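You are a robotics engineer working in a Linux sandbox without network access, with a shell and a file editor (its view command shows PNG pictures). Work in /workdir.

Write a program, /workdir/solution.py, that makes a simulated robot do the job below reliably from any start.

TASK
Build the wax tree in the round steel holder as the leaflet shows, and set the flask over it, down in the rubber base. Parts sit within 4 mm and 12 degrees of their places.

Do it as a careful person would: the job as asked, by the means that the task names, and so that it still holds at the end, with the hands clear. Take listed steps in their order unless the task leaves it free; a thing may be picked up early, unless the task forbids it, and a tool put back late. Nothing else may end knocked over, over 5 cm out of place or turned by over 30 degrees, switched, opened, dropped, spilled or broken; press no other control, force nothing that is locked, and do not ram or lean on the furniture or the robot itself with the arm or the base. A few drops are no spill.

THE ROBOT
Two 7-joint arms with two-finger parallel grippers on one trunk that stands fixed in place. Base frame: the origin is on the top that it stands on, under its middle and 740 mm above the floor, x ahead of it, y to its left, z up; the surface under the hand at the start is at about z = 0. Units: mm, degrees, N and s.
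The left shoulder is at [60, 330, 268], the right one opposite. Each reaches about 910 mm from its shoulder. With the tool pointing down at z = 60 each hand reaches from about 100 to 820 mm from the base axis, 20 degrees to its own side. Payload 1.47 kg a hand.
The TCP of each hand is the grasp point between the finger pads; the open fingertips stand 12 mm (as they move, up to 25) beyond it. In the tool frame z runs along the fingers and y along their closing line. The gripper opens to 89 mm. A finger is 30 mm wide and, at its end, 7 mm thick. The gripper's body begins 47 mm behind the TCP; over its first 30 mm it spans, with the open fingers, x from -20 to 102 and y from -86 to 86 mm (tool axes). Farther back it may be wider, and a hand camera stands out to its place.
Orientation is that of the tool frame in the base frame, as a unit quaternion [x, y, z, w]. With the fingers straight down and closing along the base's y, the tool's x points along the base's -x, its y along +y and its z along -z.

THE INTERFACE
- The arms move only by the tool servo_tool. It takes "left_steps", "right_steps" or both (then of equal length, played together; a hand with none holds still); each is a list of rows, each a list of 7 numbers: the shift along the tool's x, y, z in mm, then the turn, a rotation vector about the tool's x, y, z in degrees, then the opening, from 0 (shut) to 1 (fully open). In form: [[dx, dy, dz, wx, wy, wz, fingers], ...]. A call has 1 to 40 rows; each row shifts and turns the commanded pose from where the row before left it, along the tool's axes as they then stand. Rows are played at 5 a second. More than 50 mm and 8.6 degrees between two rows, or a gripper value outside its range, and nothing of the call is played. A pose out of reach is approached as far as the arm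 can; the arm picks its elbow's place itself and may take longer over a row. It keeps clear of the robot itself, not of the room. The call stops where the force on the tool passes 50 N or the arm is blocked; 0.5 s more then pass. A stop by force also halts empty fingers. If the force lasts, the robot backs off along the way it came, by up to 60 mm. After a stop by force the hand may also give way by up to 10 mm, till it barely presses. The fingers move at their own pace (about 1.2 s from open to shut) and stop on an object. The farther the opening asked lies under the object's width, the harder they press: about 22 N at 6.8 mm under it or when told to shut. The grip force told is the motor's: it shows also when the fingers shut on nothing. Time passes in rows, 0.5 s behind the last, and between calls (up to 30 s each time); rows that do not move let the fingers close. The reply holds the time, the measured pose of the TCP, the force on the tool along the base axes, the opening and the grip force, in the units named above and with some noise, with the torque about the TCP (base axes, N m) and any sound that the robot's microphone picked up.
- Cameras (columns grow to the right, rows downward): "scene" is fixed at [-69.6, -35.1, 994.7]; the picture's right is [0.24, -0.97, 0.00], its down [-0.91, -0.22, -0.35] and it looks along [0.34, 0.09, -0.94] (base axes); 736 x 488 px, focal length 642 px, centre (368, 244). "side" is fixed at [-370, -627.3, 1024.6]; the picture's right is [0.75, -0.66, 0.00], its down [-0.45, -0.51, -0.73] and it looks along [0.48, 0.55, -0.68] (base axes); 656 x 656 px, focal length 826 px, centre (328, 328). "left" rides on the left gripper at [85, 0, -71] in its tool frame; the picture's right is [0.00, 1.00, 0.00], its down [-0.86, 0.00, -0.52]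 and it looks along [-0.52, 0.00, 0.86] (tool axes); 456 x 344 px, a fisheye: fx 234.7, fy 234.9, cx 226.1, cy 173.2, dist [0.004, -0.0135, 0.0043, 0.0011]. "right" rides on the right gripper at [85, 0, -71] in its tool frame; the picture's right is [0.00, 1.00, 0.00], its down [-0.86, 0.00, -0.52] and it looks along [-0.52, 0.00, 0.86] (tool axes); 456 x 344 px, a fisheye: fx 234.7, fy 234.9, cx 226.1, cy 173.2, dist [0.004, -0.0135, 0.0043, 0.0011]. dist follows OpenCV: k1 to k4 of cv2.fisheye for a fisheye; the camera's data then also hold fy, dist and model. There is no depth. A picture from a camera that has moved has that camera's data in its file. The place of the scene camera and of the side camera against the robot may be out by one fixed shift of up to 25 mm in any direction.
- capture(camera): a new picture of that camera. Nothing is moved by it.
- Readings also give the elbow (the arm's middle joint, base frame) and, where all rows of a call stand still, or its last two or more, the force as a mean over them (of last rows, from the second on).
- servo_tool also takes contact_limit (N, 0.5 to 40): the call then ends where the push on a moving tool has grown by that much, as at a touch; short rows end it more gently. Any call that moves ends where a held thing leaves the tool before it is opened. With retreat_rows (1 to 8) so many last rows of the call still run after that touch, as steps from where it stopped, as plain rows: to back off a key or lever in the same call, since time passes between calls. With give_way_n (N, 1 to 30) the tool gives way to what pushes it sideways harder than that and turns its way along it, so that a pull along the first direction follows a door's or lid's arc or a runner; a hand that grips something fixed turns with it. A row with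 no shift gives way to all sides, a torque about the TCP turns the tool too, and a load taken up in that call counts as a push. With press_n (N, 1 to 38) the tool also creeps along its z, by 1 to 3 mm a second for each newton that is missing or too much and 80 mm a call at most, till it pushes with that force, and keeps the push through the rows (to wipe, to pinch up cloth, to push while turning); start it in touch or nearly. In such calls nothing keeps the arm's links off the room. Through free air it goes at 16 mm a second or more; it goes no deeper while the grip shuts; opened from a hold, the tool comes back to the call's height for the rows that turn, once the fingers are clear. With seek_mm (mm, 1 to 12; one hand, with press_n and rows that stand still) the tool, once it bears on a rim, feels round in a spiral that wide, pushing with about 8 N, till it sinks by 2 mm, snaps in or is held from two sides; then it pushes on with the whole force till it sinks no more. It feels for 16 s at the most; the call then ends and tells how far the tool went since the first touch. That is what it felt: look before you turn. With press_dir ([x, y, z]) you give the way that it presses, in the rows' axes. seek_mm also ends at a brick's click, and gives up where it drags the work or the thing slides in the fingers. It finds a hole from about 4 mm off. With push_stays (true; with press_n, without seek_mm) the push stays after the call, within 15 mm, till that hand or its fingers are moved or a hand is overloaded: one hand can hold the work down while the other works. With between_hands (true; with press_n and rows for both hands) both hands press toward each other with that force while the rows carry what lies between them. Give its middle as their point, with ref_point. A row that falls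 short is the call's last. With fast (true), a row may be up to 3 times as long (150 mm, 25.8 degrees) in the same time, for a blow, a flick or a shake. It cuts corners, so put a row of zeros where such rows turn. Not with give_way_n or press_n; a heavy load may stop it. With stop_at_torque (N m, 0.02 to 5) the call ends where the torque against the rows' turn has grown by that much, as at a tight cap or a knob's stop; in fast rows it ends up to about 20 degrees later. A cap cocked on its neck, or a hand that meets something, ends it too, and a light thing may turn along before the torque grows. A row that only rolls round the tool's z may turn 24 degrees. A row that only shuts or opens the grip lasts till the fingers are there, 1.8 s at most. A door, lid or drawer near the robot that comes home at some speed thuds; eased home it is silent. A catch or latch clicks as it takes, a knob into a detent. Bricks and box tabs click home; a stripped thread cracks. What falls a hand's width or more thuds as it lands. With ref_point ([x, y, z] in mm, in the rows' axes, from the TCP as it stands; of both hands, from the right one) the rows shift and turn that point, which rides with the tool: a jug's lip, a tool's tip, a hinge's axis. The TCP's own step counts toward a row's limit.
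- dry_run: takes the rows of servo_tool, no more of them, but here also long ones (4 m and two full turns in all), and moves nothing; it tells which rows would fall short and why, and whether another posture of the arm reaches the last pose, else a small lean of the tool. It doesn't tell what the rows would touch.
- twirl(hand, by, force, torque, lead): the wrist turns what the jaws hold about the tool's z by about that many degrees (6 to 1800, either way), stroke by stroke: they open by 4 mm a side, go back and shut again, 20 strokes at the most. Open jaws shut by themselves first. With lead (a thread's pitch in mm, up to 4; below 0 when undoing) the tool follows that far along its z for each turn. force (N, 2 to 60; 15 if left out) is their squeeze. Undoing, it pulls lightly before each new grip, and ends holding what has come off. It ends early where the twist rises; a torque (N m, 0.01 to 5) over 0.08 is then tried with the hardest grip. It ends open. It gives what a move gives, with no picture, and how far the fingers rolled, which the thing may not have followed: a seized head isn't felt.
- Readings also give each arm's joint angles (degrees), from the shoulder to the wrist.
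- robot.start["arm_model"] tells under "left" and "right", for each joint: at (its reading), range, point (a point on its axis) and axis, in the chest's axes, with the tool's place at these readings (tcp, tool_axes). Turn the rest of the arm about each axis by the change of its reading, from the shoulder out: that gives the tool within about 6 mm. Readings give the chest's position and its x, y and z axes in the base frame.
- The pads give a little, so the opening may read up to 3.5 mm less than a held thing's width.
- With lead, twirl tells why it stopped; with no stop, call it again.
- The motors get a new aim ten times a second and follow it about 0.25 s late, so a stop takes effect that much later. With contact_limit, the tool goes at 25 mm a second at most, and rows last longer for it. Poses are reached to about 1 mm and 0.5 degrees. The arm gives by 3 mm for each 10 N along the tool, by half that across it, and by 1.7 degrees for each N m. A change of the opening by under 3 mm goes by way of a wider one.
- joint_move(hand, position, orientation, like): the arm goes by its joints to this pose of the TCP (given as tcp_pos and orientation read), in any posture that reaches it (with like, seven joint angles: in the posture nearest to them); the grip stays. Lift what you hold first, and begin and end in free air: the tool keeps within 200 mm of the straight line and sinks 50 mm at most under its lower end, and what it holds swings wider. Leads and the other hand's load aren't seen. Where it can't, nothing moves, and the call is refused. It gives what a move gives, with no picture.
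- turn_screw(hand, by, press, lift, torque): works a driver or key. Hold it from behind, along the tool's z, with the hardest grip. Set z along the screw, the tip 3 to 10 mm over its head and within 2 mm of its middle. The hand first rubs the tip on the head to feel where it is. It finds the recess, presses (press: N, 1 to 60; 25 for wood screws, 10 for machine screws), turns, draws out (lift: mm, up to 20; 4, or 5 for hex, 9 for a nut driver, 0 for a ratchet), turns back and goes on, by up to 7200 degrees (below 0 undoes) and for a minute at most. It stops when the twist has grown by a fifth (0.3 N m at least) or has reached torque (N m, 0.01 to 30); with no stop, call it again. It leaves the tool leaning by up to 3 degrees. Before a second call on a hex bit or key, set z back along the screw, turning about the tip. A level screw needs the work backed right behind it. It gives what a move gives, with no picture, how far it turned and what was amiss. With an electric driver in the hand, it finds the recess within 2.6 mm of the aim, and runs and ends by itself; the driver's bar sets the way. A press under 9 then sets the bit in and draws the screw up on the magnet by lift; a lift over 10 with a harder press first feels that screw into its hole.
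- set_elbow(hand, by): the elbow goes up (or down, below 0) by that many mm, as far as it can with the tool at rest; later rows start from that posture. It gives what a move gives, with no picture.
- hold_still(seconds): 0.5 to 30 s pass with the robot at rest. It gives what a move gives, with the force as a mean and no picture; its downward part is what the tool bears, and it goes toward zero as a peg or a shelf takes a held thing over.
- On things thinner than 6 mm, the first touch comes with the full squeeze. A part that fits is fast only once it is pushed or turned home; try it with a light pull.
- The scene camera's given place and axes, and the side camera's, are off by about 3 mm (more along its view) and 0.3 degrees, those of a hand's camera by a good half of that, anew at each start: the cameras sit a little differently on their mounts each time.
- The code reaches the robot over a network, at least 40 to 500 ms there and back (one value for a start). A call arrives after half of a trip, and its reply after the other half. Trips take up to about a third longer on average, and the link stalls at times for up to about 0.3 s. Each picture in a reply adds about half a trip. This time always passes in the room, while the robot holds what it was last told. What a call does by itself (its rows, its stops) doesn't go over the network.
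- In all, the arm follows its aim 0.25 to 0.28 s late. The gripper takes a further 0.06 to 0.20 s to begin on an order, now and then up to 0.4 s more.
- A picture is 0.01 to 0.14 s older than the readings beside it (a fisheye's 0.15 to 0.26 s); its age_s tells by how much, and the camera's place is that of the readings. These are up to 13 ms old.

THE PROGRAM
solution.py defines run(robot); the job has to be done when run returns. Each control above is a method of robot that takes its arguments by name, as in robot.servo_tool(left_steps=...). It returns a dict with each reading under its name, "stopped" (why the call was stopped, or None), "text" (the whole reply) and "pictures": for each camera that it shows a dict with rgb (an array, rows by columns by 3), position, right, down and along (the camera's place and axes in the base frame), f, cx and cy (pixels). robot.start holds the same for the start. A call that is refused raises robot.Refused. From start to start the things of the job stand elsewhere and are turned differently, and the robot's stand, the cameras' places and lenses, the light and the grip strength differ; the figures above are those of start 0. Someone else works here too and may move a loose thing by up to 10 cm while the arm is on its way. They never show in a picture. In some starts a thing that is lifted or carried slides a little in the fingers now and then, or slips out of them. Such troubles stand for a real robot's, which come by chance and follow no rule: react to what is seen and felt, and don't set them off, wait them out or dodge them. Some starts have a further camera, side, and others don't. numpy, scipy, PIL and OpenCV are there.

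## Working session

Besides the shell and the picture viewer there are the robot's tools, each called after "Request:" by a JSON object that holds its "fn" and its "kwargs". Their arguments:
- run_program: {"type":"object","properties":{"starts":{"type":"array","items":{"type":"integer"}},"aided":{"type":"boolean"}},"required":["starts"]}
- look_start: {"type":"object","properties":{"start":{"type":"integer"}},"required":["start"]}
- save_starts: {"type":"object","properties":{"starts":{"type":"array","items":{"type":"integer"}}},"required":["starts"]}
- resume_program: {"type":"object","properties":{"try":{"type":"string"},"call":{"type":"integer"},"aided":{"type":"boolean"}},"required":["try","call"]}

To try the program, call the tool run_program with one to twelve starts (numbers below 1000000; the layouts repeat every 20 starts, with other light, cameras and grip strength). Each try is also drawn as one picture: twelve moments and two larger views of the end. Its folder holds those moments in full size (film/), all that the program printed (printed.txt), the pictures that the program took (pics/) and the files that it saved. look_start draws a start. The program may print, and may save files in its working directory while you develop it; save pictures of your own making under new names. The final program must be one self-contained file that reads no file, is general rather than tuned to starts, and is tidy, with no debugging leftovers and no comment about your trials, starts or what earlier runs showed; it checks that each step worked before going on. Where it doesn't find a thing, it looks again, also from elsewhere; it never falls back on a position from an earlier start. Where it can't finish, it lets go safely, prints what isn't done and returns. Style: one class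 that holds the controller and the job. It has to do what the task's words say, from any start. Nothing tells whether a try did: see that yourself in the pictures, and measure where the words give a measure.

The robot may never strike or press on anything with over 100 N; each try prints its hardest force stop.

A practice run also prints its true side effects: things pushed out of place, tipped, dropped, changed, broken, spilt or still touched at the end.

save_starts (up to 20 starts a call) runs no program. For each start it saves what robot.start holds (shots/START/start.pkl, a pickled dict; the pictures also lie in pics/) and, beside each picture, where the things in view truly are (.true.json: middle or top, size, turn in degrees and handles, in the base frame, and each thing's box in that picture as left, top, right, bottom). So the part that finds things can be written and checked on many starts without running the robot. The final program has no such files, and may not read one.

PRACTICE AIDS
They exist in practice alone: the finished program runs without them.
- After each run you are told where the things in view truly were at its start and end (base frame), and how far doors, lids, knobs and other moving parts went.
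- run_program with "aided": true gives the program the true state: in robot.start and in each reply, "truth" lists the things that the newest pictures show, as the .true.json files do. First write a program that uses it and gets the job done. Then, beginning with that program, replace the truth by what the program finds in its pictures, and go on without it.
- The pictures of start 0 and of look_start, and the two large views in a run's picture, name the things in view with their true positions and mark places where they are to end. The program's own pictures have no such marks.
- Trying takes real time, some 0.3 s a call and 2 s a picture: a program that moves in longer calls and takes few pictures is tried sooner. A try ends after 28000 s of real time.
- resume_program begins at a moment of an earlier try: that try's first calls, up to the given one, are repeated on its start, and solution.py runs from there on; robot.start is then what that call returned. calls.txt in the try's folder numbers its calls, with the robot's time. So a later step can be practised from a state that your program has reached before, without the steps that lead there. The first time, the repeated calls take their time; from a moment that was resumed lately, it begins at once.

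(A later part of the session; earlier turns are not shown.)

```bash
cd /workdir && cat dev_head.py lg.py; python lg.py 035 "LEANT|blocked" | head -40; ls runs/035*
```

```text
import pickle,builtins,traceback,base64,time as _time,copy as _copy
np.set_printoptions(precision=1,suppress=True,linewidth=220)
_log=open('log.txt','w')
def log(*a): builtins.print(*a,file=_log,flush=True)
class Tap:
    """development only: logs every call and keeps the pictures with the truth"""
    def __init__(s,r): s._r=r;s.Refused=r.Refused;s.start=r.start;s.n=0;s.t=0;s.truth=None;s.extra=None
    def __getattr__(s,name):
        def call(**kw):
            cpu=_time.process_time()-vars(s).get('cpu',0);t0=s.t
            try: o=getattr(s._r,name)(**kw)
            except s.Refused as e: log('   !REFUSED',name,str(e)[:18],kw.get('hand',''),np.round(kw.get('position',0)),np.round(kw.get('like',0),1));raise
            s.n+=1;s.t=o.get('time_s',s.t)
            if name=='joint_move' and 'q' in vars(s):
                d=abs(np.array(o[kw['hand']+'_joint angles'])-s.q[kw['hand']]).max();log('   JM %.0f %.1f cpu %.1f'%(d,s.t-t0,cpu))
            if 'left_joint angles' in o: s.q={h:np.array(o[h+'_joint angles']) for h in HANDS}
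            if 'leant' in o.get('text',''): log('   !LEANT #%d'%s.n,[l for l in o['text'].split('\n') if 'leant' in l])
            if name=='capture':
                t=o.get('truth');s.truth=t['things'] if isinstance(t,dict) else t
                pickle.dump(dict(o,truth=s.truth,extra=s.extra() if s.extra else None),open('cap%04d.pkl'%s.n,'wb'))
                log('   #%d capture'%s.n,kw['camera'])
            elif name=='dry_run':
                if 'short' in o['text']: log('   !dry',o['text'][:300])
            elif name!='hold_still':
                h=kw.get('hand') or ('left' if 'left_steps' in kw else 'right')
                snd=[l for l in o['text'].split('\n') if 'sound' in l or 'heard' in l or 'short' in l]
                st=o['stopped'] or '';st='TOUCH' if 'as much as was asked' in st else st[:160]
                log('   #%d %.0fs %s %s'%(s.n,s.t,name[:5],h[0]),np.array(o[h+'_tcp_pos']),'F',np.array(o[h+'_wrist_force']),'w',o[h+'_gripper_width'],(str(np.array(o[h+'_joint angles']).round().astype(int))+(' !DEV like %s'%np.array(kw['like']).round().astype(int) if abs(np.array(kw['like'])-o[h+'_joint angles']).max()>15 else '')) if name[0]=='j' else 'L%s'%kw.get('contact_limit',''),st,snd or '')
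            s.cpu=_time.process_time()
            return o
        return call
def _bare(t):
    return None if t is None else SimpleNamespace(**{**vars(t),'views':[],'examined':False})
def _state(j):
    th=[_bare(t) for t in j.things];ix={id(t):k for k,t in enumerate(j.things)}
    return dict(things=th,tree={n:th[ix[id(t)]] for n,t in j.tree.items() if id(t) in ix},load={h:_bare(l) for h,l in j.load.items()},aim=j.aim,jaws=j.jaws,mount=j.mount,holder=j.holder,holes=j.holes,trail={h:t[-4:] for h,t in j.trail.items()},failed=j.failed,lost=j.lost,awkward=j.awkward,leaflet=j.leaflet,readings={k:v for k,v in j.readings.items() if k not in('pictures','truth')})
def _d(t): return '%s%s y%.0f t%.0f s%.2f%s'%(t.kind,middle_of(t).round(1),heading(t.T[:,0]),angle(t.T[:3,2],Z),t.score,'L'*t.leans)
def _hook(name,before=None,after=None):
    f=getattr(WaxTreeJob,name)
    def g(j,*a,**k):
        c=before(j,*a) if before else None
        r=f(j,*a,**k)
        if after: after(j,r,c,*a)
        return r
    setattr(WaxTreeJob,name,g)
_adv=WaxTreeJob.advance
def _advance(j,seat):
    pickle.dump(_state(j),open('state%04d.pkl'%j.robot.n,'wb'))
    try: return _adv(j,seat)
    except Exception as e: log('SETBACK #%d'%j.robot.n,seat.name,e,'' if type(e) is Setback else 'CRASH'+traceback.format_exc());raise
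WaxTreeJob.advance=_advance
_hook('fill',lambda j,s:(s.name not in j.tree) and log('== %s #%d %.0fs'%(s.name,j.robot.n,j.robot.t)))
_hook('survey',None,lambda j,r,c:log('SURVEY missing',j.missing(),'\n  '+'\n  '.join(_d(t) for t in j.things)))
_hook('calibrate',lambda j,v:dict(j.mount),lambda j,r,c,v:log('CALIB',r,[(h,(inv(c[h])@j.mount[h])[:3,3].round(2),turn_vector((inv(c[h])@j.mount[h])[:3,:3]).round(2)) for h in HANDS],j.holder))
_hook('pick',lambda j,m:log('PICK #%d'%j.robot.n,m.hand,_d(m.thing),'tilt %.0f cost %.0f'%(angle((m.thing.T@inv(m.hold.grip))[:3,2],-Z),m.way.cost),'hold',m.hold.cost,'seat' if m.goal.seat else 'rack' if m.goal.depth else 'aside'),lambda j,r,c,m:log(' got w %.1f (%.1f)'%(j.load[m.hand].width,m.hold.width),_d(m.thing)))
def _g(j,r,c,h,v):
    l=j.load[h];log(' GAUGE #%d'%j.robot.n,len(v),l.kind,'agree %.2f'%agreement(v,new_thing(l.kind,r)),'dfoot',(r-l.T)[:3,3].round(1),'drot',turn_vector(r[:3,:3]@l.T[:3,:3].T).round(1))
_hook('gauge',None,_g)
_hook('stance',None,lambda j,r,c,n,*v:log(' LEAN #%d %s %.1f edges %.2f'%(j.robot.n,n,*r)))
_hook('find_holes',None,lambda j,r,c:log('HOLES',*[apply(inv(j.all_of('rack')[0].T),h)[:2].round(1) for h in j.holes]))
_hook('refit',lambda j,n,*v:j.tree[n].T,lambda j,r,c,n,*v:log(' REFIT #%d'%j.robot.n,n,(j.tree[n].T-c)[:2,3].round(1),'yaw %.1f -> %.1f'%(heading(c[:,0]),heading(j.tree[n].T[:,0])),'agree %.2f'%agreement([j.unhidden(u,j.tree[n],j.tree.values()) for u in v],j.tree[n])))
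def _i(j,h,g): j._goal=g;log(' INSERT #%d'%j.robot.n,g.seat.name if g.seat else 'rack',h,'yaw %.0f'%heading(g.T[:,0]),'lean %.0f'%angle(j.tool(h)[:3,2],-Z))
_hook('insert',_i)
_hook('set_down',lambda j,h,g:setattr(j,'_goal',g))
_hook('let_go',lambda j,h:log(' LETGO foot',j.foot(h),'off',(j.foot(h)-j._goal.T[:3,3]).round(1) if hasattr(j,'_goal') else ''))
_hook('square_up',lambda j,s:log(' TURN #%d'%j.robot.n,s.name,'%.1f'%j.yaw_error(s,j.tree[s.name].T)))
_hook('search',lambda j,*p:j.missing() and log('SEARCH #%d'%j.robot.n,j.missing(),*p),lambda j,r,c,*p:j.missing() and log(' still missing',j.missing()))
_hook('examine',lambda j,t:log('EXAMINE #%d'%j.robot.n,_d(t)),lambda j,r,c,t:log('  ->',[_d(u) for u in j.things if norm(middle_of(u)-middle_of(t))<30]))
_hook('follow_rack',None,lambda j,r,c,*a:log(' RACKSHIFT',r))
_hook('confirm',lambda j,s,V:log(' CONFIRM #%d'%j.robot.n,s.name,['%.2f'%likeness(v,s.kind,j.tree[s.name].T,4)[0] for v in V]))
_hook('review',lambda j:set(j.tree),lambda j,r,c:log('REVIEW #%d'%j.robot.n,c==set(j.tree),c-set(j.tree) or '',[(s.name,round(j.yaw_error(s,j.tree[s.name].T))) for s in j.top_seats() if s.yaw is not None]))
def _ts(j,r,c,*a):
    now={id(t) for t in j.things};was={id(t) for t in c}
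    if len(was)>2:
        for t in c:
            if id(t) not in now: log(' -lost #%d'%j.robot.n,_d(t))
        for t in j.things:
            if id(t) not in was: log(' +new #%d'%j.robot.n,_d(t))
_hook('take_stock',lambda j,*a:list(j.things),_ts)
_hook('drag',lambda j,m:log('DRAG #%d'%j.robot.n,m.hand,_d(m.thing),m.shift,'tilt %.0f'%angle((m.thing.T@inv(m.hold.grip))[:3,2],-Z)))
_hook('press',None,lambda j,r,c,h,*a:log(' SEEK #%d'%j.robot.n,(j.foot(h)-j._goal.T[:3,3]).round(1) if j.load[h] else '',[l[:150] for l in j.readings['text'].split('\n') if not l.startswith(('left_','right_','chest','time'))][:2]))
STATE=None;UNTIL=None;SHAKEN=True
def run(robot):
    r=Tap(robot)
    if STATE:
        n,st=STATE;st=pickle.loads(base64.b64decode(st));r.n=n
        r.start=dict(st['readings'],pictures={h:dict(right=X,down=Y,along=Z,position=0*X) for h in HANDS})
    j=WaxTreeJob(r);r.extra=lambda:_state(j)
    if STATE:
        vars(j).update(st);[vars(t).setdefault(k,False) for t in j.things for k in('vague','examined')];j.furnish(j.holder);j.shaken=SHAKEN;j.survey=j.recover
    if UNTIL:
        global STAGES
        full=[len(g) for g in STAGES];STAGES=[g for g in ([x for x in g if any(x is y for y in SEATS[:UNTIL])] for g in STAGES) if g]
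    try: j.work()
    except Exception: log('CRASH',traceback.format_exc());builtins.print('CRASH')
    log('END %.0fs #%d'%(r.t,r.n),'cpu %.0f'%_time.process_time())
_hook('unseat',lambda j:log('UNSEAT #%d'%j.robot.n,[s.name for s in SEATS if s.name in j.tree][-1]))

def _guard(name):
    f=getattr(WaxTreeJob,name)
    def g(j,*a):
        try: return f(j,*a)
        except Exception as e:
            log('SETBACK in',name,e,'' if type(e) is Setback else 'CRASH'+traceback.format_exc());raise
    setattr(WaxTreeJob,name,g)
for _n in ('recover','survey','build'): _guard(_n)
import sys,re
# lg.py RUN [pattern] [lo hi]: summary of a run's log
run=sys.argv[1];pat=sys.argv[2] if len(sys.argv)>2 and sys.argv[2] else r"^==|SETBACK|CRASH|Error|END|SEARCH|EXAMINE|TURN|-lost|\+new|!dry|missing \['|REVIEW.*False|stopped|LEANT|set_e"
lo,hi=(int(sys.argv[3]),int(sys.argv[4])) if len(sys.argv)>4 else (0,99999)
h='';prev=None;n=0;cur=0
for l in open('/workdir/runs/%s/log.txt'%run):
    m=re.search(r'#(\d+)',l)
    if m: cur=int(m[1])
    if not lo<=cur<=hi or not re.search(pat,l): continue
    l=re.sub(r'stopped \([a-z]* hand\): ','',l.rstrip());l=re.sub(r'; the commanded.*','',l);l=re.sub(r'  +',' ',l)
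    if l.startswith('=='): h+=' '+l[3:].split(' #')[0].replace(' ','');continue
    if h: print('=='+h);h=''
    k=re.sub(r'#\d+','',l)
    if k==prev: n+=1;continue
    if n: print('   (x%d)'%(n+1))
    n=0;prev=k;print(l[:220])
if n: print('   (x%d)'%(n+1))
if h: print('=='+h)
runs/035_start302:
calls.txt
cap0009.pkl
cap0012.pkl
cap0015.pkl
cap0018.pkl
cap0021.pkl
cap0026.pkl
cap0029.pkl
cap0032.pkl
cap0035.pkl
cap0038.pkl
cap0041.pkl
cap0044.pkl
cap0048.pkl
cap0059.pkl
cap0063.pkl
cap0068.pkl
cap0071.pkl
cap0077.pkl
cap0080.pkl
cap0083.pkl
cap0087.pkl
cap0090.pkl
cap0093.pkl
cap0096.pkl
cap0101.pkl
cap0112.pkl
cap0120.pkl
cap0125.pkl
cap0140.pkl
cap0148.pkl
cap0152.pkl
cap0165.pkl
cap0176.pkl
cap0179.pkl
cap0192.pkl
cap0193.pkl
cap0197.pkl
cap0198.pkl
cap0205.pkl
cap0213.pkl
cap0220.pkl
cap0230.pkl
cap0231.pkl
cap0234.pkl
cap0235.pkl
cap0239.pkl
cap0244.pkl
cap0249.pkl
cap0255.pkl
cap0261.pkl
cap0273.pkl
cap0274.pkl
cap0278.pkl
cap0279.pkl
cap0283.pkl
cap0301.pkl
cap0307.pkl
cap0320.pkl
cap0321.pkl
cap0324.pkl
cap0325.pkl
cap0328.pkl
cap0333.pkl
cap0334.pkl
cap0337.pkl
cap0338.pkl
cap0341.pkl
cap0346.pkl
cap0347.pkl
cap0350.pkl
cap0351.pkl
cap0354.pkl
cap0359.pkl
cap0365.pkl
cap0371.pkl
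cap0384.pkl
cap0385.pkl
cap0389.pkl
cap0390.pkl
cap0397.pkl
cap0408.pkl
cap0412.pkl
cap0424.pkl
cap0425.pkl
cap0428.pkl
cap0429.pkl
cap0433.pkl
cap0438.pkl
cap0444.pkl
cap0447.pkl
cap0462.pkl
cap0463.pkl
cap0467.pkl
cap0468.pkl
cap0475.pkl
cap0485.pkl
cap0493.pkl
cap0505.pkl
cap0506.pkl
cap0509.pkl
cap0510.pkl
cap0513.pkl
cap0517.pkl
cap0518.pkl
cap0521.pkl
cap0522.pkl
cap0525.pkl
cap0530.pkl
cap0535.pkl
cap0540.pkl
cap0546.pkl
cap0550.pkl
cap0567.pkl
cap0571.pkl
cap0583.pkl
cap0584.pkl
cap0588.pkl
cap0589.pkl
cap0595.pkl
cap0604.pkl
cap0608.pkl
cap0617.pkl
cap0618.pkl
cap0621.pkl
cap0622.pkl
cap0627.pkl
cap0635.pkl
cap0641.pkl
cap0645.pkl
cap0650.pkl
cap0655.pkl
cap0659.pkl
cap0670.pkl
cap0679.pkl
cap0682.pkl
cap0696.pkl
cap0705.pkl
cap0709.pkl
cap0720.pkl
cap0721.pkl
cap0724.pkl
cap0725.pkl
cap0729.pkl
cap0734.pkl
cap0740.pkl
cap0745.pkl
cap0759.pkl
cap0760.pkl
cap0763.pkl
cap0764.pkl
cap0767.pkl
cap0775.pkl
cap0781.pkl
cap0784.pkl
cap0799.pkl
cap0800.pkl
cap0803.pkl
cap0804.pkl
cap0808.pkl
cap0813.pkl
cap0819.pkl
cap0822.pkl
cap0834.pkl
cap0835.pkl
cap0838.pkl
cap0839.pkl
cap0842.pkl
cap0847.pkl
cap0853.pkl
cap0856.pkl
cap0870.pkl
cap0871.pkl
cap0874.pkl
cap0875.pkl
cap0879.pkl
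cap0886.pkl
cap0892.pkl
cap0898.pkl
cap0910.pkl
cap0911.pkl
cap0914.pkl
cap0915.pkl
cap0919.pkl
cap0930.pkl
cap0934.pkl
cap0940.pkl
cap0944.pkl
cap0949.pkl
cap0960.pkl
cap0973.pkl
cap0977.pkl
cap0981.pkl
cap0987.pkl
film
film.png
log.txt
pics
printed.txt
solution.py
state0096.pkl
state0108.pkl
state0120.pkl
state0132.pkl
state0148.pkl
state0158.pkl
state0176.pkl
state0188.pkl
state0213.pkl
state0227.pkl
state0255.pkl
state0267.pkl
state0301.pkl
state0314.pkl
state0329.pkl
state0342.pkl
state0365.pkl
state0378.pkl
state0408.pkl
state0418.pkl
state0444.pkl
state0456.pkl
state0485.pkl
state0500.pkl
state0514.pkl
state0546.pkl
state0556.pkl
state0567.pkl
state0577.pkl
state0604.pkl
state0614.pkl
state0641.pkl
state0655.pkl
state0666.pkl
state0679.pkl
state0690.pkl
state0705.pkl
state0716.pkl
state0740.pkl
state0753.pkl
state0781.pkl
state0793.pkl
state0819.pkl
state0828.pkl
state0853.pkl
state0865.pkl
state0892.pkl
state0905.pkl
state0930.pkl
state0944.pkl
state0956.pkl
state0973.pkl

runs/035_start303:
calls.txt
cap0009.pkl
cap0012.pkl
cap0015.pkl
cap0018.pkl
cap0021.pkl
cap0025.pkl
cap0028.pkl
cap0031.pkl
cap0034.pkl
cap0037.pkl
cap0040.pkl
cap0043.pkl
cap0047.pkl
cap0057.pkl
cap0061.pkl
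cap0065.pkl
cap0068.pkl
cap0074.pkl
cap0077.pkl
cap0080.pkl
cap0084.pkl
cap0087.pkl
cap0090.pkl
cap0096.pkl
cap0105.pkl
cap0115.pkl
cap0123.pkl
cap0127.pkl
cap0140.pkl
cap0152.pkl
cap0156.pkl
cap0165.pkl
cap0174.pkl
cap0187.pkl
cap0200.pkl
cap0201.pkl
cap0205.pkl
cap0206.pkl
cap0213.pkl
cap0217.pkl
cap0221.pkl
cap0224.pkl
cap0230.pkl
cap0233.pkl
cap0237.pkl
cap0250.pkl
cap0251.pkl
cap0255.pkl
cap0256.pkl
cap0264.pkl
cap0283.pkl
cap0290.pkl
cap0301.pkl
cap0302.pkl
cap0305.pkl
cap0306.pkl
cap0310.pkl
cap0317.pkl
cap0323.pkl
cap0329.pkl
cap0344.pkl
cap0345.pkl
cap0349.pkl
cap0350.pkl
cap0356.pkl
cap0365.pkl
cap0368.pkl
cap0377.pkl
cap0378.pkl
cap0381.pkl
cap0382.pkl
cap0387.pkl
cap0395.pkl
cap0401.pkl
cap0406.pkl
cap0418.pkl
cap0419.pkl
cap0423.pkl
cap0424.pkl
cap0436.pkl
cap0440.pkl
cap0444.pkl
cap0447.pkl
cap0451.pkl
cap0458.pkl
cap0462.pkl
cap0477.pkl
cap0478.pkl
cap0482.pkl
cap0483.pkl
cap0490.pkl
cap0526.pkl
cap0530.pkl
cap0543.pkl
cap0544.pkl
cap0547.pkl
cap0548.pkl
cap0554.pkl
cap0561.pkl
cap0562.pkl
cap0565.pkl
cap0566.pkl
cap0572.pkl
cap0579.pkl
cap0585.pkl
cap0590.pkl
cap0610.pkl
cap0616.pkl
cap0628.pkl
cap0629.pkl
cap0633.pkl
cap0634.pkl
cap0638.pkl
cap0649.pkl
cap0653.pkl
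cap0662.pkl
cap0663.pkl
cap0666.pkl
cap0667.pkl
cap0671.pkl
cap0679.pkl
cap0685.pkl
cap0690.pkl
cap0700.pkl
cap0705.pkl
cap0720.pkl
cap0723.pkl
cap0729.pkl
cap0739.pkl
cap0744.pkl
cap0749.pkl
cap0769.pkl
cap0772.pkl
cap0780.pkl
cap0792.pkl
cap0793.pkl
cap0797.pkl
cap0798.pkl
cap0802.pkl
cap0811.pkl
cap0816.pkl
cap0827.pkl
cap0828.pkl
cap0831.pkl
cap0832.pkl
cap0835.pkl
cap0843.pkl
cap0849.pkl
cap0853.pkl
cap0857.pkl
cap0861.pkl
cap0867.pkl
cap0878.pkl
cap0887.pkl
cap0891.pkl
cap0904.pkl
cap0915.pkl
cap0919.pkl
cap0930.pkl
cap0931.pkl
cap0934.pkl
cap0935.pkl
cap0939.pkl
cap0944.pkl
cap0950.pkl
cap0953.pkl
cap0965.pkl
cap0966.pkl
cap0969.pkl
cap0970.pkl
cap0974.pkl
cap0979.pkl
cap0985.pkl
cap0990.pkl
cap1002.pkl
cap1003.pkl
cap1006.pkl
cap1007.pkl
cap1011.pkl
cap1016.pkl
cap1022.pkl
cap1025.pkl
cap1037.pkl
cap1038.pkl
cap1041.pkl
cap1042.pkl
cap1047.pkl
cap1052.pkl
cap1058.pkl
cap1071.pkl
cap1085.pkl
cap1086.pkl
cap1089.pkl
cap1090.pkl
cap1094.pkl
cap1099.pkl
cap1105.pkl
cap1109.pkl
cap1112.pkl
cap1116.pkl
cap1119.pkl
cap1123.pkl
cap1129.pkl
cap1134.pkl
cap1147.pkl
cap1150.pkl
cap1154.pkl
cap1158.pkl
cap1178.pkl
cap1184.pkl
cap1206.pkl
cap1212.pkl
cap1232.pkl
cap1240.pkl
cap1252.pkl
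cap1253.pkl
cap1256.pkl
cap1257.pkl
cap1261.pkl
cap1270.pkl
cap1274.pkl
cap1280.pkl
cap1284.pkl
< truncated lines 605-1203 >
...pkl
state0407.pkl
state0435.pkl
state0447.pkl
state0478.pkl
state0491.pkl
state0518.pkl
state0534.pkl
state0545.pkl
state0562.pkl
state0601.pkl
state0612.pkl
state0638.pkl
state0649.pkl
state0661.pkl
state0673.pkl
state0725.pkl
state0756.pkl
state0769.pkl
state0794.pkl
state0807.pkl
state0818.pkl
state0830.pkl
state0842.pkl
state0856.pkl
state0870.pkl
state0899.pkl
state0909.pkl
state0937.pkl
state0950.pkl
state0979.pkl
state0989.pkl
state1023.pkl
state1038.pkl
state1050.pkl
state1076.pkl
state1087.pkl
state1127.pkl
state1138.pkl
state1151.pkl
state1166.pkl
state1177.pkl
state1192.pkl
state1227.pkl
state1244.pkl
state1269.pkl
state1282.pkl
state1304.pkl
state1315.pkl
state1328.pkl
state1345.pkl

runs/035_start311:
calls.txt
cap0009.pkl
cap0012.pkl
cap0015.pkl
cap0018.pkl
cap0021.pkl
cap0025.pkl
cap0028.pkl
cap0031.pkl
cap0034.pkl
cap0037.pkl
cap0040.pkl
cap0043.pkl
cap0047.pkl
cap0052.pkl
cap0056.pkl
cap0060.pkl
cap0063.pkl
cap0069.pkl
cap0072.pkl
cap0076.pkl
cap0080.pkl
cap0083.pkl
cap0087.pkl
cap0091.pkl
cap0097.pkl
cap0108.pkl
cap0109.pkl
cap0113.pkl
cap0114.pkl
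cap0119.pkl
cap0128.pkl
cap0138.pkl
cap0155.pkl
cap0159.pkl
cap0170.pkl
cap0182.pkl
cap0185.pkl
cap0195.pkl
cap0204.pkl
cap0207.pkl
cap0216.pkl
cap0226.pkl
cap0229.pkl
cap0242.pkl
cap0243.pkl
cap0246.pkl
cap0247.pkl
cap0251.pkl
cap0256.pkl
cap0262.pkl
cap0266.pkl
cap0270.pkl
cap0273.pkl
cap0277.pkl
cap0290.pkl
cap0291.pkl
cap0295.pkl
cap0296.pkl
cap0300.pkl
cap0310.pkl
cap0318.pkl
cap0330.pkl
cap0331.pkl
cap0334.pkl
cap0335.pkl
cap0338.pkl
cap0343.pkl
cap0349.pkl
cap0353.pkl
cap0366.pkl
cap0367.pkl
cap0371.pkl
cap0372.pkl
cap0380.pkl
cap0391.pkl
cap0397.pkl
cap0410.pkl
cap0411.pkl
cap0414.pkl
cap0415.pkl
cap0419.pkl
cap0424.pkl
cap0430.pkl
cap0434.pkl
cap0438.pkl
cap0445.pkl
cap0450.pkl
cap0468.pkl
cap0478.pkl
cap0491.pkl
cap0492.pkl
cap0496.pkl
cap0497.pkl
cap0501.pkl
cap0524.pkl
cap0528.pkl
cap0541.pkl
cap0542.pkl
cap0545.pkl
cap0546.pkl
cap0550.pkl
cap0555.pkl
cap0561.pkl
cap0569.pkl
cap0587.pkl
cap0590.pkl
cap0594.pkl
cap0597.pkl
cap0601.pkl
cap0604.pkl
cap0608.pkl
cap0621.pkl
cap0622.pkl
cap0626.pkl
cap0627.pkl
cap0631.pkl
cap0641.pkl
cap0646.pkl
cap0659.pkl
cap0660.pkl
cap0663.pkl
cap0664.pkl
cap0667.pkl
cap0673.pkl
cap0679.pkl
cap0683.pkl
cap0687.pkl
cap0691.pkl
cap0695.pkl
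cap0708.pkl
cap0717.pkl
cap0723.pkl
cap0736.pkl
cap0747.pkl
cap0751.pkl
cap0760.pkl
cap0761.pkl
cap0764.pkl
cap0765.pkl
cap0769.pkl
cap0774.pkl
cap0780.pkl
cap0783.pkl
cap0798.pkl
cap0799.pkl
cap0802.pkl
cap0803.pkl
cap0807.pkl
cap0812.pkl
cap0818.pkl
cap0824.pkl
cap0836.pkl
cap0837.pkl
cap0840.pkl
cap0841.pkl
cap0845.pkl
cap0851.pkl
cap0857.pkl
cap0861.pkl
cap0873.pkl
cap0874.pkl
cap0877.pkl
cap0878.pkl
cap0881.pkl
cap0889.pkl
cap0895.pkl
cap0901.pkl
cap0913.pkl
cap0914.pkl
cap0917.pkl
cap0918.pkl
cap0921.pkl
cap0926.pkl
cap0932.pkl
cap0937.pkl
cap0961.pkl
cap0968.pkl
cap0980.pkl
cap0981.pkl
cap0984.pkl
cap0985.pkl
cap0989.pkl
cap0998.pkl
cap1002.pkl
cap1006.pkl
cap1009.pkl
cap1013.pkl
cap1027.pkl
cap1038.pkl
cap1042.pkl
cap1045.pkl
cap1049.pkl
film
film.png
log.txt
pics
printed.txt
solution.py
state0091.pkl
state0103.pkl
state0128.pkl
state0145.pkl
state0155.pkl
state0167.pkl
state0182.pkl
state0192.pkl
state0204.pkl
state0213.pkl
state0226.pkl
state0236.pkl
state0262.pkl
state0273.pkl
state0285.pkl
state0310.pkl
state0325.pkl
state0349.pkl
state0362.pkl
state0391.pkl
state0405.pkl
state0430.pkl
state0445.pkl
state0457.pkl
state0468.pkl
state0484.pkl
state0524.pkl
state0537.pkl
state0561.pkl
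state0575.pkl
state0604.pkl
state0617.pkl
state0641.pkl
state0654.pkl
state0679.pkl
state0691.pkl
state0704.pkl
state0717.pkl
state0730.pkl
state0747.pkl
state0757.pkl
state0780.pkl
state0792.pkl
state0818.pkl
state0830.pkl
state0857.pkl
state0868.pkl
state0895.pkl
state0907.pkl
state0932.pkl
state0947.pkl
state0961.pkl
state0977.pkl
state0998.pkl
state1009.pkl
state1021.pkl
state1038.pkl

runs/035_start313:
calls.txt
cap0010.pkl
cap0013.pkl
cap0016.pkl
cap0019.pkl
cap0022.pkl
cap0026.pkl
cap0029.pkl
cap0032.pkl
cap0035.pkl
cap0038.pkl
cap0041.pkl
cap0044.pkl
cap0048.pkl
cap0053.pkl
cap0057.pkl
cap0061.pkl
cap0064.pkl
cap0070.pkl
cap0073.pkl
cap0077.pkl
cap0081.pkl
cap0084.pkl
cap0088.pkl
cap0094.pkl
cap0097.pkl
cap0100.pkl
cap0104.pkl
cap0107.pkl
cap0110.pkl
cap0116.pkl
cap0121.pkl
cap0140.pkl
cap0146.pkl
cap0151.pkl
cap0167.pkl
cap0172.pkl
cap0184.pkl
cap0193.pkl
cap0197.pkl
cap0210.pkl
cap0220.pkl
cap0226.pkl
cap0238.pkl
cap0246.pkl
cap0255.pkl
cap0269.pkl
cap0270.pkl
cap0274.pkl
cap0275.pkl
cap0279.pkl
cap0308.pkl
cap0311.pkl
cap0321.pkl
cap0322.pkl
cap0325.pkl
cap0326.pkl
cap0330.pkl
cap0336.pkl
cap0342.pkl
cap0345.pkl
cap0356.pkl
cap0357.pkl
cap0361.pkl
cap0362.pkl
cap0366.pkl
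cap0377.pkl
cap0385.pkl
cap0398.pkl
cap0399.pkl
cap0402.pkl
cap0403.pkl
cap0407.pkl
cap0415.pkl
cap0421.pkl
cap0428.pkl
cap0440.pkl
cap0441.pkl
cap0445.pkl
cap0446.pkl
cap0451.pkl
cap0461.pkl
cap0468.pkl
cap0479.pkl
cap0480.pkl
cap0483.pkl
cap0484.pkl
cap0488.pkl
cap0494.pkl
cap0500.pkl
cap0504.pkl
cap0516.pkl
cap0517.pkl
cap0521.pkl
cap0522.pkl
cap0529.pkl
cap0540.pkl
cap0547.pkl
cap0560.pkl
cap0561.pkl
cap0564.pkl
cap0565.pkl
cap0568.pkl
cap0574.pkl
cap0580.pkl
cap0586.pkl
cap0604.pkl
cap0614.pkl
cap0626.pkl
cap0627.pkl
cap0631.pkl
cap0632.pkl
cap0637.pkl
cap0646.pkl
cap0653.pkl
cap0666.pkl
cap0667.pkl
cap0670.pkl
cap0671.pkl
cap0674.pkl
cap0681.pkl
cap0687.pkl
cap0691.pkl
cap0694.pkl
cap0700.pkl
cap0705.pkl
cap0718.pkl
cap0719.pkl
cap0723.pkl
cap0724.pkl
cap0729.pkl
cap0738.pkl
cap0743.pkl
cap0756.pkl
cap0764.pkl
cap0769.pkl
cap0781.pkl
cap0782.pkl
cap0785.pkl
cap0786.pkl
cap0790.pkl
cap0797.pkl
cap0803.pkl
cap0810.pkl
cap0824.pkl
cap0825.pkl
cap0828.pkl
cap0829.pkl
cap0832.pkl
cap0838.pkl
cap0844.pkl
cap0847.pkl
cap0857.pkl
cap0858.pkl
cap0861.pkl
cap0862.pkl
cap0866.pkl
cap0873.pkl
cap0879.pkl
cap0882.pkl
cap0895.pkl
cap0896.pkl
cap0899.pkl
cap0900.pkl
cap0904.pkl
cap0909.pkl
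cap0915.pkl
cap0919.pkl
cap0931.pkl
cap0932.pkl
cap0935.pkl
cap0936.pkl
cap0940.pkl
cap0946.pkl
cap0952.pkl
cap0956.pkl
cap0968.pkl
cap0969.pkl
cap0972.pkl
cap0973.pkl
cap0977.pkl
cap0986.pkl
cap0990.pkl
cap0994.pkl
cap0997.pkl
cap1002.pkl
cap1013.pkl
cap1024.pkl
cap1028.pkl
cap1031.pkl
cap1037.pkl
film
film.png
log.txt
pics
printed.txt
solution.py
state0094.pkl
state0104.pkl
state0116.pkl
state0127.pkl
state0140.pkl
state0147.pkl
state0157.pkl
state0167.pkl
state0180.pkl
state0193.pkl
state0204.pkl
state0220.pkl
state0233.pkl
state0246.pkl
state0261.pkl
state0308.pkl
state0318.pkl
state0342.pkl
state0352.pkl
state0377.pkl
state0394.pkl
state0421.pkl
state0434.pkl
state0461.pkl
state0474.pkl
state0500.pkl
state0510.pkl
state0540.pkl
state0554.pkl
state0580.pkl
state0594.pkl
state0604.pkl
state0620.pkl
state0646.pkl
state0661.pkl
state0687.pkl
state0700.pkl
state0712.pkl
state0738.pkl
state0750.pkl
state0764.pkl
state0775.pkl
state0803.pkl
state0819.pkl
state0844.pkl
state0853.pkl
state0879.pkl
state0889.pkl
state0915.pkl
state0927.pkl
state0952.pkl
state0964.pkl
state0986.pkl
state0997.pkl
state1008.pkl
state1024.pkl

runs/035_start315:
calls.txt
cap0009.pkl
cap0012.pkl
cap0015.pkl
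cap0018.pkl
cap0021.pkl
cap0026.pkl
cap0029.pkl
cap0032.pkl
cap0035.pkl
cap0038.pkl
cap0041.pkl
cap0044.pkl
cap0048.pkl
cap0053.pkl
cap0057.pkl
cap0061.pkl
cap0064.pkl
cap0070.pkl
cap0073.pkl
cap0077.pkl
cap0081.pkl
cap0084.pkl
cap0088.pkl
cap0095.pkl
cap0099.pkl
cap0110.pkl
cap0119.pkl
cap0122.pkl
cap0132.pkl
cap0145.pkl
cap0155.pkl
cap0166.pkl
cap0174.pkl
cap0180.pkl
cap0195.pkl
cap0196.pkl
cap0200.pkl
cap0201.pkl
cap0206.pkl
cap0244.pkl
cap0245.pkl
cap0249.pkl
cap0250.pkl
cap0254.pkl
cap0291.pkl
cap0292.pkl
cap0296.pkl
cap0297.pkl
cap0301.pkl
cap0309.pkl
cap0312.pkl
cap0321.pkl
cap0322.pkl
cap0325.pkl
cap0326.pkl
cap0331.pkl
cap0337.pkl
cap0343.pkl
cap0348.pkl
cap0362.pkl
cap0363.pkl
cap0367.pkl
cap0368.pkl
cap0372.pkl
cap0381.pkl
cap0384.pkl
cap0395.pkl
cap0396.pkl
cap0399.pkl
cap0400.pkl
cap0404.pkl
cap0412.pkl
cap0418.pkl
cap0423.pkl
cap0433.pkl
cap0434.pkl
cap0438.pkl
cap0439.pkl
cap0443.pkl
cap0469.pkl
cap0476.pkl
cap0490.pkl
cap0491.pkl
cap0494.pkl
cap0495.pkl
cap0499.pkl
cap0504.pkl
cap0505.pkl
cap0508.pkl
cap0509.pkl
cap0513.pkl
cap0518.pkl
cap0519.pkl
cap0522.pkl
cap0523.pkl
cap0527.pkl
cap0532.pkl
cap0538.pkl
cap0543.pkl
cap0564.pkl
cap0568.pkl
cap0581.pkl
cap0582.pkl
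cap0586.pkl
cap0587.pkl
cap0591.pkl
cap0615.pkl
cap0618.pkl
cap0630.pkl
cap0631.pkl
cap0634.pkl
cap0635.pkl
cap0639.pkl
cap0647.pkl
cap0653.pkl
cap0657.pkl
cap0678.pkl
cap0682.pkl
cap0696.pkl
cap0697.pkl
cap0701.pkl
cap0702.pkl
cap0706.pkl
cap0724.pkl
cap0733.pkl
cap0745.pkl
cap0746.pkl
cap0749.pkl
cap0750.pkl
cap0754.pkl
cap0759.pkl
cap0760.pkl
cap0763.pkl
cap0764.pkl
cap0767.pkl
cap0773.pkl
cap0779.pkl
cap0783.pkl
cap0786.pkl
cap0790.pkl
cap0794.pkl
cap0805.pkl
cap0813.pkl
cap0817.pkl
cap0832.pkl
cap0841.pkl
cap0846.pkl
cap0859.pkl
cap0860.pkl
cap0863.pkl
cap0864.pkl
cap0868.pkl
cap0873.pkl
cap0879.pkl
cap0884.pkl
cap0899.pkl
cap0900.pkl
cap0903.pkl
cap0904.pkl
cap0907.pkl
cap0912.pkl
cap0918.pkl
cap0921.pkl
cap0933.pkl
cap0934.pkl
cap0937.pkl
cap0938.pkl
cap0942.pkl
cap0950.pkl
cap0956.pkl
cap0959.pkl
cap0973.pkl
cap0974.pkl
cap0977.pkl
cap0978.pkl
cap0982.pkl
cap0987.pkl
cap0993.pkl
cap0997.pkl
cap1007.pkl
cap1008.pkl
cap1011.pkl
cap1012.pkl
cap1016.pkl
cap1022.pkl
cap1028.pkl
cap1037.pkl
cap1051.pkl
cap1052.pkl
cap1055.pkl
cap1056.pkl
cap1060.pkl
cap1068.pkl
cap1072.pkl
cap1076.pkl
cap1079.pkl
cap1083.pkl
cap1097.pkl
cap1108.pkl
cap1112.pkl
cap1116.pkl
cap1122.pkl
film
film.png
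log.txt
pics
printed.txt
solution.py
state0095.pkl
state0106.pkl
state0119.pkl
state0129.pkl
state0145.pkl
state0161.pkl
state0174.pkl
state0189.pkl
state0239.pkl
state0286.pkl
state0309.pkl
state0318.pkl
state0343.pkl
state0355.pkl
state0381.pkl
state0392.pkl
state0418.pkl
state0429.pkl
state0469.pkl
state0485.pkl
state0500.pkl
state0514.pkl
state0538.pkl
state0552.pkl
state0564.pkl
state0575.pkl
state0615.pkl
state0627.pkl
state0653.pkl
state0666.pkl
state0678.pkl
state0691.pkl
state0724.pkl
state0739.pkl
state0755.pkl
state0779.pkl
state0790.pkl
state0801.pkl
state0813.pkl
state0826.pkl
state0841.pkl
state0853.pkl
state0879.pkl
state0893.pkl
state0918.pkl
state0929.pkl
state0956.pkl
state0968.pkl
state0993.pkl
state1003.pkl
state1028.pkl
state1046.pkl
state1068.pkl
state1079.pkl
state1091.pkl
state1108.pkl

runs/035_start317:
calls.txt
cap0009.pkl
cap0012.pkl
cap0015.pkl
cap0018.pkl
cap0021.pkl
cap0026.pkl
cap0029.pkl
cap0032.pkl
cap0035.pkl
cap0038.pkl
cap0041.pkl
cap0044.pkl
cap0048.pkl
cap0058.pkl
cap0062.pkl
cap0066.pkl
cap0071.pkl
cap0077.pkl
cap0080.pkl
cap0083.pkl
cap0087.pkl
cap0090.pkl
cap0093.pkl
cap0098.pkl
cap0101.pkl
cap0104.pkl
cap0108.pkl
cap0116.pkl
cap0122.pkl
cap0128.pkl
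cap0135.pkl
cap0141.pkl
cap0155.pkl
cap0156.pkl
cap0160.pkl
cap0161.pkl
cap0166.pkl
cap0176.pkl
cap0182.pkl
cap0196.pkl
cap0200.pkl
cap0204.pkl
cap0208.pkl
cap0218.pkl
cap0226.pkl
cap0233.pkl
cap0245.pkl
cap0257.pkl
cap0260.pkl
cap0269.pkl
cap0278.pkl
cap0281.pkl
cap0305.pkl
cap0309.pkl
cap0323.pkl
cap0324.pkl
cap0328.pkl
cap0329.pkl
cap0333.pkl
cap0341.pkl
cap0349.pkl
cap0360.pkl
cap0361.pkl
cap0364.pkl
cap0365.pkl
cap0369.pkl
cap0377.pkl
cap0383.pkl
cap0389.pkl
cap0404.pkl
cap0405.pkl
cap0409.pkl
cap0410.pkl
cap0416.pkl
cap0425.pkl
cap0429.pkl
cap0440.pkl
cap0441.pkl
cap0444.pkl
cap0445.pkl
cap0448.pkl
cap0454.pkl
cap0460.pkl
cap0464.pkl
cap0476.pkl
cap0492.pkl
cap0493.pkl
cap0497.pkl
cap0498.pkl
cap0509.pkl
cap0519.pkl
cap0525.pkl
cap0535.pkl
cap0536.pkl
cap0539.pkl
cap0540.pkl
cap0545.pkl
cap0551.pkl
cap0552.pkl
cap0555.pkl
cap0556.pkl
cap0561.pkl
cap0566.pkl
cap0572.pkl
cap0589.pkl
cap0603.pkl
cap0604.pkl
cap0608.pkl
cap0609.pkl
cap0616.pkl
cap0622.pkl
cap0627.pkl
cap0630.pkl
cap0634.pkl
cap0637.pkl
cap0640.pkl
cap0644.pkl
cap0651.pkl
cap0654.pkl
cap0658.pkl
cap0663.pkl
cap0666.pkl
cap0669.pkl
cap0672.pkl
cap0677.pkl
cap0680.pkl
cap0683.pkl
cap0687.pkl
cap0691.pkl
cap0694.pkl
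cap0700.pkl
cap0706.pkl
cap0714.pkl
cap0718.pkl
cap0731.pkl
cap0732.pkl
cap0736.pkl
cap0737.pkl
cap0741.pkl
cap0750.pkl
cap0759.pkl
cap0785.pkl
cap0789.pkl
cap0793.pkl
cap0799.pkl
cap0808.pkl
cap0825.pkl
cap0832.pkl
cap0839.pkl
cap0844.pkl
cap0858.pkl
cap0859.pkl
cap0863.pkl
cap0864.pkl
cap0870.pkl
cap0880.pkl
cap0883.pkl
cap0892.pkl
cap0893.pkl
cap0896.pkl
cap0897.pkl
cap0901.pkl
cap0909.pkl
cap0915.pkl
cap0922.pkl
cap0938.pkl
cap0942.pkl
cap0955.pkl
cap0956.pkl
cap0960.pkl
cap0961.pkl
cap0967.pkl
cap0988.pkl
cap0993.pkl
cap1006.pkl
cap1007.pkl
cap1010.pkl
cap1011.pkl
cap1015.pkl
cap1023.pkl
cap1029.pkl
cap1033.pkl
cap1037.pkl
cap1041.pkl
cap1046.pkl
cap1057.pkl
cap1066.pkl
cap1072.pkl
cap1086.pkl
cap1094.pkl
cap1098.pkl
cap1107.pkl
cap1108.pkl
cap1111.pkl
cap1112.pkl
cap1116.pkl
cap1122.pkl
cap1128.pkl
cap1131.pkl
cap1143.pkl
cap1144.pkl
cap1147.pkl
cap1148.pkl
cap1152.pkl
cap1158.pkl
cap1164.pkl
cap1171.pkl
cap1181.pkl
cap1182.pkl
cap1185.pkl
cap1186.pkl
cap1190.pkl
cap1196.pkl
cap1202.pkl
cap1206.pkl
cap1222.pkl
cap1223.pkl
cap1226.pkl
cap1227.pkl
cap1232.pkl
cap1238.pkl
cap1244.pkl
cap1252.pkl
cap1265.pkl
cap1266.pkl
cap1269.pkl
cap1270.pkl
cap1277.pkl
cap1280.pkl
cap1286.pkl
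cap1290.pkl
cap1294.pkl
cap1302.pkl
cap1306.pkl
cap1313.pkl
cap1320.pkl
cap1323.pkl
cap1327.pkl
cap1333.pkl
cap1338.pkl
cap1352.pkl
cap1356.pkl
cap1359.pkl
cap1363.pkl
cap1379.pkl
cap1388.pkl
cap1400.pkl
cap1401.pkl
cap1405.pkl
cap1406.pkl
cap1411.pkl
cap1419.pkl
cap1425.pkl
cap1438.pkl
cap1439.pkl
cap1442.pkl
cap1443.pkl
cap1447.pkl
cap1452.pkl
cap1458.pkl
cap1461.pkl
cap1475.pkl
cap1476.pkl
cap1479.pkl
cap1480.pkl
cap1487.pkl
cap1496.pkl
cap1500.pkl
cap1506.pkl
cap1510.pkl
cap1515.pkl
cap1527.pkl
cap1536.pkl
cap1540.pkl
cap1544.pkl
cap1550.pkl
film
film.png
log.txt
pics
printed.txt
solution.py
state0098.pkl
state0108.pkl
state0117.pkl
state0135.pkl
state0147.pkl
state0176.pkl
state0189.pkl
state0204.pkl
state0214.pkl
state0226.pkl
state0240.pkl
state0257.pkl
state0266.pkl
state0278.pkl
state0289.pkl
state0294.pkl
state0305.pkl
state0318.pkl
state0341.pkl
state0355.pkl
state0383.pkl
state0398.pkl
state0425.pkl
state0435.pkl
state0460.pkl
state0466.pkl
state0483.pkl
state0519.pkl
state0532.pkl
state0546.pkl
state0572.pkl
state0581.pkl
state0597.pkl
state0714.pkl
state0724.pkl
state0750.pkl
state0768.pkl
state0775.pkl
state0785.pkl
state0800.pkl
state0820.pkl
state0839.pkl
state0850.pkl
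state0880.pkl
state0889.pkl
state0915.pkl
state0929.pkl
state0938.pkl
state0950.pkl
state0988.pkl
state1001.pkl
state1029.pkl
state1041.pkl
state1053.pkl
state1066.pkl
state1080.pkl
state1094.pkl
state1104.pkl
state1128.pkl
state1137.pkl
state1164.pkl
state1177.pkl
state1202.pkl
state1214.pkl
state1244.pkl
state1258.pkl
state1302.pkl
state1320.pkl
state1334.pkl
state1348.pkl
state1359.pkl
state1369.pkl
state1379.pkl
state1394.pkl
state1419.pkl
state1431.pkl
state1458.pkl
state1469.pkl
state1496.pkl
state1510.pkl
state1522.pkl
state1536.pklTraceback (most recent call last):
  File "/workdir/lg.py", line 6, in <module>
    for l in open('/workdir/runs/%s/log.txt'%run):
             ~~~~^^^^^^^^^^^^^^^^^^^^^^^^^^^^^^^^
FileNotFoundError: [Errno 2] No such file or directory: '/workdir/runs/035/log.txt'
```

```bash
cd /workdir && cp -r src src_c12; for s in 303 304 317; do echo "--- $s"; grep -n -i "leant\|blocked" runs/035_start$s/log.txt | cut -c1-260 | head -12; grep -i "leant\|hardest" runs/035_start$s/calls.txt runs/035_start$s/printed.txt | cut -c1-200| head; done
```

```text
--- 303
964:   !LEANT #711 ['the left forearm leant on something, up to 44 N']
965:   #711 1042s servo l [154.5 221.3 140.9] F [ 0.3 -0.2 -0.6] w 50.4 L stopped in row 1 (left hand): the arm was blocked (forearm on something outside); the commanded pose is now the measured one 
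966:   !LEANT #712 ['the left forearm leant on something, up to 38 N']
967:   #712 1043s set_e l [156.  222.  141.1] F [-0.1 -1.4 -0.3] w 50.4 L stopped (left hand): the arm was blocked (forearm on something outside); the commanded pose is now the measured one 
969:   !LEANT #713 ['the left forearm leant on something, up to 16 N']
1042:   !LEANT #763 ['the left forearm leant on something, up to 23 N']
1043:   #763 1131s servo l [156.8 203.7 137.1] F [ 0.1  0.2 -0.1] w 49.4 L stopped in row 2 (left hand): the arm was blocked; the commanded pose is now the measured one 
1044:   !LEANT #764 ['the left forearm leant on something, up to 42 N']
1045:   #764 1132s set_e l [157.9 204.7 137.4] F [-0.1 -0.2  0.3] w 49.4 L stopped (left hand): the arm was blocked (forearm on something outside); the commanded pose is now the measured one 
1047:   !LEANT #765 ['the left forearm leant on something, up to 32 N']
--- 304
488:   !LEANT #362 ['the left forearm leant on something, up to 79 N']
489:   #362 557s joint l [358.1  42.7 736.3] F [ 0.1 -0.7 -0.3] w 50.1 [ 16 -42   9 121 113  42  11] !DEV like [  5 -54  17 130 130  35  32] stopped (left hand): the arm was blocked (forearm on something outside); the commanded pose is now the measured one 
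563:   !LEANT #416 ['the left upper arm leant on something, up to 108 N']
564:   #416 660s joint l [170.  197.   99.6] F [ 0.7  0.6 -0.4] w 22.7 [ 78 -25  26 172 -30  69 104] !DEV like [ 96 -21  30 171 -38  66 150] stopped (left hand): the arm was blocked (upper arm on something outside); the commanded pose is now the measured one 
--- 317
833:   !LEANT #596 ['the left forearm leant on something, up to 19 N']
834:   #596 1012s servo l [175.8 286.5  73. ] F [-0.3  0.6  0. ] w 22.8 L stopped in row 6 (left hand): the arm was blocked (forearm on something outside); the commanded pose is now the measured one 
```

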